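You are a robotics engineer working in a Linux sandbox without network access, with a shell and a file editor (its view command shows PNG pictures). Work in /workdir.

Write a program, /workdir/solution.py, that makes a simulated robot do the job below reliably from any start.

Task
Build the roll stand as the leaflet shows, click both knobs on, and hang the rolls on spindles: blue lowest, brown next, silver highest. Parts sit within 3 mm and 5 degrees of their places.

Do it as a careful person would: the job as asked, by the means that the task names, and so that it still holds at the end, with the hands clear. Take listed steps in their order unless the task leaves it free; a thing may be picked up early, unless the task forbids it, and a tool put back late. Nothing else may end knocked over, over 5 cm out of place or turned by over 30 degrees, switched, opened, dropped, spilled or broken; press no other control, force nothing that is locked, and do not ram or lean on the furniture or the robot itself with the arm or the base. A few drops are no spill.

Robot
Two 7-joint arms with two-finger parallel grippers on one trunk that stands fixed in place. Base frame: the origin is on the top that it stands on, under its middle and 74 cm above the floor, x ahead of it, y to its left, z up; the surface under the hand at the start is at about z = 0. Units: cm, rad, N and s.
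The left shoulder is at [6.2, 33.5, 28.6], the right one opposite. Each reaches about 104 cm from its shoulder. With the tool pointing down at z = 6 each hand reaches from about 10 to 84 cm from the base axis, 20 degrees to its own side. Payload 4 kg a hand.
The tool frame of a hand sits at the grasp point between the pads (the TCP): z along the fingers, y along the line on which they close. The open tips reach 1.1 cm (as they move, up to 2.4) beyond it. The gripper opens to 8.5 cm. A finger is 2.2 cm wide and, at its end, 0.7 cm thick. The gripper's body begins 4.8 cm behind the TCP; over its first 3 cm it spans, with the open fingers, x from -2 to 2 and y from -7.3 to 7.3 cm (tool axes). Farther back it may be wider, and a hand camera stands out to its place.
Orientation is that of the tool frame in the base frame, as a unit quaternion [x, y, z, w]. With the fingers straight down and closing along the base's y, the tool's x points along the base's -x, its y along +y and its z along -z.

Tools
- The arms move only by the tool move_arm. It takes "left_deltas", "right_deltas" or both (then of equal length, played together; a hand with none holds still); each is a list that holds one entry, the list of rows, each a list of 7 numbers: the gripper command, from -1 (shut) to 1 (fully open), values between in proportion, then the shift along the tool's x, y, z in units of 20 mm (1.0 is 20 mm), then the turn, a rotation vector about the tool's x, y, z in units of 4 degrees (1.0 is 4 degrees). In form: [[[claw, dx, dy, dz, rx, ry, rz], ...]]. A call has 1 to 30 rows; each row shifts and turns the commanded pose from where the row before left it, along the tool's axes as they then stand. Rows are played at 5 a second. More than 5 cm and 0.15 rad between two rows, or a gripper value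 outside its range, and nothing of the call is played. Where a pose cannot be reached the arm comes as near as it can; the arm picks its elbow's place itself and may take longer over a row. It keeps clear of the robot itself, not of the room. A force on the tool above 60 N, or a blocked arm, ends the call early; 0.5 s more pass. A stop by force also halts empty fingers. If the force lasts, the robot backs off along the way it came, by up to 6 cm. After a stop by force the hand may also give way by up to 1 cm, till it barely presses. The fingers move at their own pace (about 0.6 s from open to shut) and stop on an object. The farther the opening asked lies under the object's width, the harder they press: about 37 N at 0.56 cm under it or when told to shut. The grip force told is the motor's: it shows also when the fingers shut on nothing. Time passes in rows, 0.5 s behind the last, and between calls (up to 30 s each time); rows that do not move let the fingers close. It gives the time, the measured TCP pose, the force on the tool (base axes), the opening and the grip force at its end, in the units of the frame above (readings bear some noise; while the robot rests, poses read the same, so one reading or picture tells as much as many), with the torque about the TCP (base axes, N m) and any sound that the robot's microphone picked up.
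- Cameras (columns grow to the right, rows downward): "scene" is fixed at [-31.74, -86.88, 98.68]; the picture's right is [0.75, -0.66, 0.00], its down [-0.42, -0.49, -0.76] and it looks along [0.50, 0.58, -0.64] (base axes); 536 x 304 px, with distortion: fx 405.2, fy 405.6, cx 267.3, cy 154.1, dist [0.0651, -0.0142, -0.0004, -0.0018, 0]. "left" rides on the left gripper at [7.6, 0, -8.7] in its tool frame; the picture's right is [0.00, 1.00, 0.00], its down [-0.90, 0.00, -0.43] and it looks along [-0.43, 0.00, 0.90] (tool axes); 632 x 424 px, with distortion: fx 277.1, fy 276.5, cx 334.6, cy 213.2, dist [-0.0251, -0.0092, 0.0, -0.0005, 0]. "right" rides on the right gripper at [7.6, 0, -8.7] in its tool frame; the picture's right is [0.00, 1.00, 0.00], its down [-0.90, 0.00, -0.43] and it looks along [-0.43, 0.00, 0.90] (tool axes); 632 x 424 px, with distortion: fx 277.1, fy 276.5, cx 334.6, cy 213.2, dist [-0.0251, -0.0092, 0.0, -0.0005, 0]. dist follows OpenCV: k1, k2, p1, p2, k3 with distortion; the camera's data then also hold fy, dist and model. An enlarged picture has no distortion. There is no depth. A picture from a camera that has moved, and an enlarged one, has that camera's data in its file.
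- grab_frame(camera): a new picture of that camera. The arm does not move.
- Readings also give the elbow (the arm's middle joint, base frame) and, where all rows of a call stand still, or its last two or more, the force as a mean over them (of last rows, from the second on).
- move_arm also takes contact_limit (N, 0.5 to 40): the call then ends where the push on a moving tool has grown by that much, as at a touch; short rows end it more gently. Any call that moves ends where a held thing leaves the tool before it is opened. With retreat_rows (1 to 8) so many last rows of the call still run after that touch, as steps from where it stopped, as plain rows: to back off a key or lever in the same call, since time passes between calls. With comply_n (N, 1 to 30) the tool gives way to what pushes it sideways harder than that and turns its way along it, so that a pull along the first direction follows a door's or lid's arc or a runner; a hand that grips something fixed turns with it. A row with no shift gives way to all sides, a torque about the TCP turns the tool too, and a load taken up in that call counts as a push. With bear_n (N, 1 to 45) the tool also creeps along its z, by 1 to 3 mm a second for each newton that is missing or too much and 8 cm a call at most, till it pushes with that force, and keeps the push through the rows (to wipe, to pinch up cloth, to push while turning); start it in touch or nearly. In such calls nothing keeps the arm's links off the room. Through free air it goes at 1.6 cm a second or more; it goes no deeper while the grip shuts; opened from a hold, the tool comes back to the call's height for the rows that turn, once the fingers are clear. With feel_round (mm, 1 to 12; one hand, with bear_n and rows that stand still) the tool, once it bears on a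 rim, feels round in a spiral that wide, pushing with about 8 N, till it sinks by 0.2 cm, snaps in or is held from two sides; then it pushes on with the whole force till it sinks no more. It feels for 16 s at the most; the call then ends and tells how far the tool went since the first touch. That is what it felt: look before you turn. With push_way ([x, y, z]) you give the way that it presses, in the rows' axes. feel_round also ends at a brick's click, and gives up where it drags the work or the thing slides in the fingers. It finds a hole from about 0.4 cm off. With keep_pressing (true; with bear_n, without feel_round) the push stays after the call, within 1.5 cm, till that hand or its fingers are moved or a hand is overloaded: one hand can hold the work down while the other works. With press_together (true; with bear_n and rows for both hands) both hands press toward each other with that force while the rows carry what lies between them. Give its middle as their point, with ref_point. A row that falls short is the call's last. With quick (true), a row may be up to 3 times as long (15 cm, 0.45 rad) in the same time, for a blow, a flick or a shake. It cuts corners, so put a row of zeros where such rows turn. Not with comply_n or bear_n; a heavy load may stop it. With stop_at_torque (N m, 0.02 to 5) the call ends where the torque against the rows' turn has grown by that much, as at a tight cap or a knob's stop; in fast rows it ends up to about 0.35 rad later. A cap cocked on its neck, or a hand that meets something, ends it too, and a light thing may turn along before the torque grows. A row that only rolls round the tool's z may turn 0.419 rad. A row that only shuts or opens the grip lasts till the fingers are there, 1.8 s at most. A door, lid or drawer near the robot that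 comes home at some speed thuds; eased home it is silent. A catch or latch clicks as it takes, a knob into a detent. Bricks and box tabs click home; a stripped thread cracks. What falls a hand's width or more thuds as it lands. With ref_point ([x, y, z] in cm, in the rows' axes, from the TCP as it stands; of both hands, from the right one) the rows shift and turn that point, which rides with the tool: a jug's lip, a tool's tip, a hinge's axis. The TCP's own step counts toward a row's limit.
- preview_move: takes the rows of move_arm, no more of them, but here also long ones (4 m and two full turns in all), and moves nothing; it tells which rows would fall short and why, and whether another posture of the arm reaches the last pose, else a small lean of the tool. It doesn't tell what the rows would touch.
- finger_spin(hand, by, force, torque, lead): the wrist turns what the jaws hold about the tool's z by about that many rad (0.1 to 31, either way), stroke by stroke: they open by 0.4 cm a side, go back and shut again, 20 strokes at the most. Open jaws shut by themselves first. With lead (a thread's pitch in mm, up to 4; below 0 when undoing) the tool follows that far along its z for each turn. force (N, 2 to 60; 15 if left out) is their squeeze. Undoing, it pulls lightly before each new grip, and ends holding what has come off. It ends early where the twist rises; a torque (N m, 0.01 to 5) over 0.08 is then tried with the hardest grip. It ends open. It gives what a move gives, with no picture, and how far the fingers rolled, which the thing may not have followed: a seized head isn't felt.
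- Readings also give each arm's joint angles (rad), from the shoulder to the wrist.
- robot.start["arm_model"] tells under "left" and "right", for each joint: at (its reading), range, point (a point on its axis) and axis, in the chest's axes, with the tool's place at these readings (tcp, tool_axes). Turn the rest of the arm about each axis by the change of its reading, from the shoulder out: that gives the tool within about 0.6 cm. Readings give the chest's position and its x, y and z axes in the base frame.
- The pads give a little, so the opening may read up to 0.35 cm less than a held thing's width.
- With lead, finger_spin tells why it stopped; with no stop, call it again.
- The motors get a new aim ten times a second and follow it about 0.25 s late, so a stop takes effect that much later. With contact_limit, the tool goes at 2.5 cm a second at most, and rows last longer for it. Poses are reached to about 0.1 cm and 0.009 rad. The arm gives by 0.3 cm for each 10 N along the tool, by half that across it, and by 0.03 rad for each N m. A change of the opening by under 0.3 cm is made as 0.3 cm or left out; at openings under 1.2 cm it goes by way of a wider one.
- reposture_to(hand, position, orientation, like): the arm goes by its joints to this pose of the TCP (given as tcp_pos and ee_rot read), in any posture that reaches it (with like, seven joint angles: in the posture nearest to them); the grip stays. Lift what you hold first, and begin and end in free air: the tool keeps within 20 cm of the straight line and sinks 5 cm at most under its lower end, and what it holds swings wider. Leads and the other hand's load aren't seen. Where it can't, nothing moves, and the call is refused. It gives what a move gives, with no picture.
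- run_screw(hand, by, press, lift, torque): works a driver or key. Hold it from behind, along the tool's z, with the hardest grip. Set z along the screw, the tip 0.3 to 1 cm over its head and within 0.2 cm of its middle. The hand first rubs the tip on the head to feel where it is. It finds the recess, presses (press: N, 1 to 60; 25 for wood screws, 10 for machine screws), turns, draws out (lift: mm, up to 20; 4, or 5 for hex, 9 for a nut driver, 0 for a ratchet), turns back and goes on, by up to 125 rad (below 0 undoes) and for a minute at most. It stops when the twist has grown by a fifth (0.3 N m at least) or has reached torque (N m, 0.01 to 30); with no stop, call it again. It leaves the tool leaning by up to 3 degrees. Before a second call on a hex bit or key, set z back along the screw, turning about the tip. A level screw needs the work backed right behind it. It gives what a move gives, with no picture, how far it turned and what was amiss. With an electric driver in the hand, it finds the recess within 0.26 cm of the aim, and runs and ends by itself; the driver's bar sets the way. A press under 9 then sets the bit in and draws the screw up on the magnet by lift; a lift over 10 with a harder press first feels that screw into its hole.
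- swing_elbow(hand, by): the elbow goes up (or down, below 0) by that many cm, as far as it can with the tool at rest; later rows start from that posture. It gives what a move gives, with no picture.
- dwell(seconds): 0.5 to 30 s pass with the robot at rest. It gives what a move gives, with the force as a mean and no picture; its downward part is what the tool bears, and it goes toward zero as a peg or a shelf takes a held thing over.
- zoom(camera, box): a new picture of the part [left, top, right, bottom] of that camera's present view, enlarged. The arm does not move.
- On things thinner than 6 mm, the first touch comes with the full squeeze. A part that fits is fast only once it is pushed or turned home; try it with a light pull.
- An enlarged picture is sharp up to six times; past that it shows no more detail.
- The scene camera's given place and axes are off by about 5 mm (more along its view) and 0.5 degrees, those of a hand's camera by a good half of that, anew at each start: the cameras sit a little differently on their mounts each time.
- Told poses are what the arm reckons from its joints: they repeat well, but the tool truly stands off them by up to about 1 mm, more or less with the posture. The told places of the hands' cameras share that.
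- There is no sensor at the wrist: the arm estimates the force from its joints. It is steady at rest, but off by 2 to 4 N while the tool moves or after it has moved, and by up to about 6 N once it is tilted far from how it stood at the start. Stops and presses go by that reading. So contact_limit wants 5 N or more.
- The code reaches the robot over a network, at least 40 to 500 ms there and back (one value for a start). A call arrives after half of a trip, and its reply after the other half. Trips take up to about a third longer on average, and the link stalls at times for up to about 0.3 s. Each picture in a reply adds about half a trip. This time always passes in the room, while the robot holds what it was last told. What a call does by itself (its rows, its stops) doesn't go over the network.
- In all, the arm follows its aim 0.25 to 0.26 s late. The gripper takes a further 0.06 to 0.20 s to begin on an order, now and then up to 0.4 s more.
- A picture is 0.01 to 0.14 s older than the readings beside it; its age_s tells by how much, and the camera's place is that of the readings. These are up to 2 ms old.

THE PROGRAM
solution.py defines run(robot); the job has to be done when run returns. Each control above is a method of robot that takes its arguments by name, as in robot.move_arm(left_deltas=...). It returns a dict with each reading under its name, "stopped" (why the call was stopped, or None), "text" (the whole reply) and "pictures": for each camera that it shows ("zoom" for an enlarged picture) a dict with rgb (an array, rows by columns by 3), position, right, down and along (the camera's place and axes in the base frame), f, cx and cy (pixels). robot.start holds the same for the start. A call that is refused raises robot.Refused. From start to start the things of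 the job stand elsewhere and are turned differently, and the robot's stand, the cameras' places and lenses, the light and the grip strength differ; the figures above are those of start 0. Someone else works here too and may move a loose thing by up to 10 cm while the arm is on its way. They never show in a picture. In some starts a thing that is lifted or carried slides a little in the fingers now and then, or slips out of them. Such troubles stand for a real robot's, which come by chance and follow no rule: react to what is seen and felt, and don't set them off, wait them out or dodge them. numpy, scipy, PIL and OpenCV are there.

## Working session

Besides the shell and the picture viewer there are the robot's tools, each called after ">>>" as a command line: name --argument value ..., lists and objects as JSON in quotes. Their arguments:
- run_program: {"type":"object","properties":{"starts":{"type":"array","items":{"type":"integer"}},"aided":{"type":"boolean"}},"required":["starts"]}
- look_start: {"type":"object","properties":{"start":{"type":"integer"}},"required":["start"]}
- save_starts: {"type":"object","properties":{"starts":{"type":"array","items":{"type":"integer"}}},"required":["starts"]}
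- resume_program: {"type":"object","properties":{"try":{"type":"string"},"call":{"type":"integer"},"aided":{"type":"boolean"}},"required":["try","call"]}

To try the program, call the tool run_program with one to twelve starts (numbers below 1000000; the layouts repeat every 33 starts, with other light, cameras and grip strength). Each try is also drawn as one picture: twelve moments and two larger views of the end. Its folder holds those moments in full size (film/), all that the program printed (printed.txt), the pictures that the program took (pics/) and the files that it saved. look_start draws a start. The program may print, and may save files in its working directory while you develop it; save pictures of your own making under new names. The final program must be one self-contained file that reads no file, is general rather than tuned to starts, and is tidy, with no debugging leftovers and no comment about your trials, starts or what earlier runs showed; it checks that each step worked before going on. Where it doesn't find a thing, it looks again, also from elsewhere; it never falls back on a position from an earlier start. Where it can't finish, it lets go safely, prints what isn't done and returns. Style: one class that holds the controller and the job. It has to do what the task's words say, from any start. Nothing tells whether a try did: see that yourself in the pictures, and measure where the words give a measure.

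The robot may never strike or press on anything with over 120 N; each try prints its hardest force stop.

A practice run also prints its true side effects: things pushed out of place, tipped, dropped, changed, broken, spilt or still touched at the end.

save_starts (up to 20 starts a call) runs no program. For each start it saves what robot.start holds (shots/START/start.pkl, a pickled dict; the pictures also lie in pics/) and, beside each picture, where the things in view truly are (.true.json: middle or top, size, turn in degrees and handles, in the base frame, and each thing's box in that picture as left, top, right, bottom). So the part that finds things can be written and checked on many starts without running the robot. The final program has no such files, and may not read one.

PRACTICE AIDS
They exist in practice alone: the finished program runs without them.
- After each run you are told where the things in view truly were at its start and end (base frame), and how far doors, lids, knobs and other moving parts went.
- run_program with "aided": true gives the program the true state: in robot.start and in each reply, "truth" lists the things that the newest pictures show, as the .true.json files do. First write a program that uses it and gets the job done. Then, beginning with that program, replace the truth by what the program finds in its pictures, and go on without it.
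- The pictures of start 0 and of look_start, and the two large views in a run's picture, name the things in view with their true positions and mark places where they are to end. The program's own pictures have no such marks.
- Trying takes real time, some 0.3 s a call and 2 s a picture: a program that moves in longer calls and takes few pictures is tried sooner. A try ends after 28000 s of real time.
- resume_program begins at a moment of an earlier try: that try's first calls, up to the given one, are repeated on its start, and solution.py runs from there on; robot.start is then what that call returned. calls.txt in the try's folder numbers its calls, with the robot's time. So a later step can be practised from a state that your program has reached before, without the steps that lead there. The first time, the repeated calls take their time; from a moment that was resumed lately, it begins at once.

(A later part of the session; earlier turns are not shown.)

>>> run_program --starts '[1506,1540,1574]'

```text
start 1506: the program ran to its end; ended at 1210 s after 606 calls; force stops 0; side effects: none; picture: runs/045_start1506/film.png
truly, at the start (base frame, cm): roll stand base middle [33.1, 21.2, 1.0], turned 24.0 degrees; stepped end panel middle [43.6, 54.6, 8.9], turned -87.0 degrees; stepped end panel middle [48.3, 54.8, 8.9], turned -87.0 degrees; roll spindle middle [28.7, -12.0, 2.6], turned -90.0 degrees; small freezer bag roll middle [31.1, 54.1, 3.8], turned -87.0 degrees; roll spindle middle [33.5, -12.0, 2.6], turned -90.0 degrees; small parchment roll middle [38.4, 54.4, 3.9], turned -87.0 degrees; roll spindle middle [38.3, -12.0, 2.6], turned -90.0 degrees; small foil roll middle [13.8, 50.8, 1.7], turned -83.0 degrees; notched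 rail middle [48.8, -12.0, 2.5], turned -90.0 degrees; tie bar middle [43.6, -12.0, 2.3], turned -90.0 degrees; stud knob middle [23.7, -2.1, 2.1], turned 108.0 degrees; stud knob middle [12.5, -11.4, 1.1], turned 53.0 degrees; roll stand leaflet middle [62.5, 21.5, 13.3], turned -90.0 degrees; grey draining board middle [35.1, 54.3, 1.8], turned -87.0 degrees; grey draining board middle [36.0, -12.0, 1.2], turned -90.0 degrees
truly, at the end (base frame, cm): roll stand base middle [33.1, 21.5, 1.0], turned 25.0 degrees; stepped end panel middle [43.4, 26.2, 8.9], turned 115.0 degrees; stepped end panel middle [22.8, 16.8, 8.9], turned 115.0 degrees; roll spindle middle [35.3, 16.5, 6.3], turned -156.0 degrees; small freezer bag roll middle [35.3, 16.4, 5.7], turned 24.0 degrees; roll spindle middle [33.2, 21.6, 8.3], turned -156.0 degrees; small parchment roll middle [33.1, 21.5, 7.7], turned 24.0 degrees; roll spindle middle [30.9, 26.6, 10.3], turned -155.0 degrees; small foil roll middle [30.8, 26.4, 9.7], turned -155.0 degrees; notched rail middle [36.9, 13.1, 4.7], turned -156.0 degrees; tie bar middle [29.2, 29.9, 15.1], turned -156.0 degrees; stud knob middle [18.8, 25.3, 16.6], turned 105.0 degrees; stud knob middle [39.5, 34.7, 16.6], turned 49.0 degrees; roll stand leaflet middle [62.5, 21.5, 13.3], turned -90.0 degrees; grey draining board middle [36.0, -12.0, 1.2], turned -90.0 degrees; grey draining board middle [35.1, 54.3, 1.8], turned -87.0 degrees
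Trouble: the left hand has no proper hold on the knob 2 (0.0).
Trouble: the spindle 3 slipped out of the right hand.
Trouble: the spindle does not go into the roll.
Trouble: the spindle does not go into the roll.
The stand is built and the three rolls hang on it.

start 1540: the program ran to its end; ended at 971 s after 424 calls; force stops 0; side effects: none; picture: runs/045_start1540/film.png
truly, at the start (base frame, cm): roll stand base middle [27.9, 20.3, 1.0], turned -15.0 degrees; stepped end panel middle [42.5, 53.1, 8.9], turned -87.0 degrees; stepped end panel middle [47.2, 53.3, 8.9], turned -87.0 degrees; roll spindle middle [28.7, -12.0, 2.6], turned -90.0 degrees; small freezer bag roll middle [30.0, 52.4, 3.8], turned -87.0 degrees; roll spindle middle [33.5, -12.0, 2.6], turned -90.0 degrees; small parchment roll middle [37.3, 52.8, 3.9], turned -87.0 degrees; roll spindle middle [38.3, -12.0, 2.6], turned -90.0 degrees; small foil roll middle [16.8, 54.5, 2.6], turned 152.0 degrees; notched rail middle [48.8, -12.0, 2.5], turned -90.0 degrees; tie bar middle [43.6, -12.0, 2.3], turned -90.0 degrees; stud knob middle [18.1, -6.8, 1.1], turned -18.0 degrees; stud knob middle [16.9, 2.9, 1.1], turned -169.0 degrees; roll stand leaflet middle [62.5, 21.5, 13.3], turned -90.0 degrees; grey draining board middle [34.0, 52.6, 1.8], turned -87.0 degrees; grey draining board middle [36.0, -12.0, 1.2], turned -90.0 degrees
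truly, at the end (base frame, cm): roll stand base middle [27.9, 20.3, 1.0], turned -15.0 degrees; stepped end panel middle [17.0, 23.3, 8.9], turned -105.0 degrees; stepped end panel middle [38.8, 17.5, 8.9], turned -105.0 degrees; roll spindle middle [29.2, 25.7, 6.3], turned -15.0 degrees; small freezer bag roll middle [29.2, 25.8, 5.7], turned -15.0 degrees; roll spindle middle [27.7, 20.4, 8.3], turned -15.0 degrees; small parchment roll middle [27.9, 20.4, 7.7], turned -14.0 degrees; roll spindle middle [26.4, 15.1, 10.3], turned -15.0 degrees; small foil roll middle [26.4, 15.0, 9.7], turned 165.0 degrees; notched rail middle [30.2, 29.4, 4.7], turned 165.0 degrees; tie bar middle [25.5, 11.4, 15.1], turned -15.0 degrees; stud knob middle [14.6, 14.2, 16.6], turned -29.0 degrees; stud knob middle [36.5, 8.5, 16.6], turned -147.0 degrees; grey draining board middle [36.0, -12.0, 1.2], turned -90.0 degrees; roll stand leaflet middle [62.5, 21.5, 13.3], turned -90.0 degrees; grey draining board middle [34.0, 52.6, 1.8], turned -87.0 degrees
The stand is built and the three rolls hang on it.

start 1574: the program ran to its end; ended at 841 s after 410 calls; force stops 0; side effects: none; picture: runs/045_start1574/film.png
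truly, at the start (base frame, cm): roll stand base middle [27.4, -1.8, 1.0], turned -4.0 degrees; stepped end panel middle [41.0, 35.7, 8.9], turned -80.0 degrees; stepped end panel middle [45.6, 36.6, 8.9], turned -80.0 degrees; roll spindle middle [28.7, -32.0, 2.6], turned -90.0 degrees; small freezer bag roll middle [28.7, 33.4, 3.8], turned -80.0 degrees; roll spindle middle [33.5, -32.0, 2.6], turned -90.0 degrees; small parchment roll middle [35.9, 34.8, 3.9], turned -80.0 degrees; roll spindle middle [38.3, -32.0, 2.6], turned -90.0 degrees; small foil roll middle [16.8, 12.2, 1.7], turned 10.0 degrees; notched rail middle [48.8, -32.0, 2.5], turned -90.0 degrees; tie bar middle [43.6, -32.0, 2.3], turned -90.0 degrees; stud knob middle [21.1, -26.7, 2.1], turned -38.0 degrees; roll stand leaflet middle [63.1, -3.2, 13.3], turned -90.0 degrees; grey draining board middle [36.0, -32.0, 1.2], turned -90.0 degrees; grey draining board middle [32.7, 34.2, 1.8], turned -80.0 degrees
truly, at the end (base frame, cm): roll stand base middle [27.4, -1.8, 1.0], turned -4.0 degrees; stepped end panel middle [16.2, -1.2, 8.9], turned -94.0 degrees; stepped end panel middle [38.6, -2.5, 8.9], turned -94.0 degrees; roll spindle middle [27.2, -7.4, 10.3], turned -3.0 degrees; small freezer bag roll middle [27.8, 3.6, 5.7], turned 177.0 degrees; roll spindle middle [27.8, 3.6, 6.3], turned 177.0 degrees; small parchment roll middle [27.4, -2.0, 7.7], turned 177.0 degrees; roll spindle middle [27.4, -1.9, 8.3], turned -3.0 degrees; small foil roll middle [27.0, -7.5, 9.7], turned -3.0 degrees; notched rail middle [28.0, 7.4, 4.7], turned -3.0 degrees; tie bar middle [26.8, -11.1, 15.1], turned -3.0 degrees; stud knob middle [15.6, -10.6, 16.6], turned 28.0 degrees; stud knob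 middle [38.0, -11.8, 16.6], turned -43.0 degrees; grey draining board middle [36.0, -32.0, 1.2], turned -90.0 degrees; roll stand leaflet middle [63.1, -3.2, 13.3], turned -90.0 degrees; grey draining board middle [32.7, 34.2, 1.8], turned -80.0 degrees
The stand is built and the three rolls hang on it.
```

```bash
cd /workdir && python3 meas.py <<'EOF'
1506|33.1 21.5 25|p 43.4 26.2 8.9 115;p 22.8 16.8 8.9 115;s 35.3 16.5 6.3 -156;U 35.3 16.4 5.7 24;s 33.2 21.6 8.3 -156;B 33.1 21.5 7.7 24;s 30.9 26.6 10.3 -155;F 30.8 26.4 9.7 -155;r 36.9 13.1 4.7 -156;t 29.2 29.9 15.1 -156;k 18.8 25.3 16.6 0;k 39.5 34.7 16.6 0
1540|27.9 20.3 -15|p 17.0 23.3 8.9 -105;p 38.8 17.5 8.9 -105;s 29.2 25.7 6.3 -15;U 29.2 25.8 5.7 -15;s 27.7 20.4 8.3 -15;B 27.9 20.4 7.7 -14;s 26.4 15.1 10.3 -15;F 26.4 15.0 9.7 165;r 30.2 29.4 4.7 165;t 25.5 11.4 15.1 -15;k 14.6 14.2 16.6 0;k 36.5 8.5 16.6 0
1574|27.4 -1.8 -4|p 16.2 -1.2 8.9 -94;p 38.6 -2.5 8.9 -94;s 27.2 -7.4 10.3 -3;U 27.8 3.6 5.7 177;s 27.8 3.6 6.3 177;B 27.4 -2.0 7.7 177;s 27.4 -1.9 8.3 -3;F 27.0 -7.5 9.7 -3;r 28.0 7.4 4.7 -3;t 26.8 -11.1 15.1 -3;k 15.6 -10.6 16.6 0;k 38.0 -11.8 16.6 0
EOF
cmp solution.py final_v5.py && cmp solution.py runs/045_start1574/solution.py && echo same
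```

```text
1506 worst 1.6 mm, 1 deg | p0.2 p0.2 s1.0 U1.3 s1.5 B0.2 s1.4 F1.1 r0.6 t0.7 k1.6 k0.6
1540 worst 2.3 mm, 1 deg | p1.0 p1.1 s1.5 U2.2 s2.3 B1.0 s1.5 F0.9 r2.2 t0.9 k0.3 k1.2
1574 worst 2.3 mm, 1 deg | p1.0 p0.9 s1.7 U1.2 s1.3 B2.0 s1.1 F2.3 r0.8 t0.6 k1.7 k1.6
same
```

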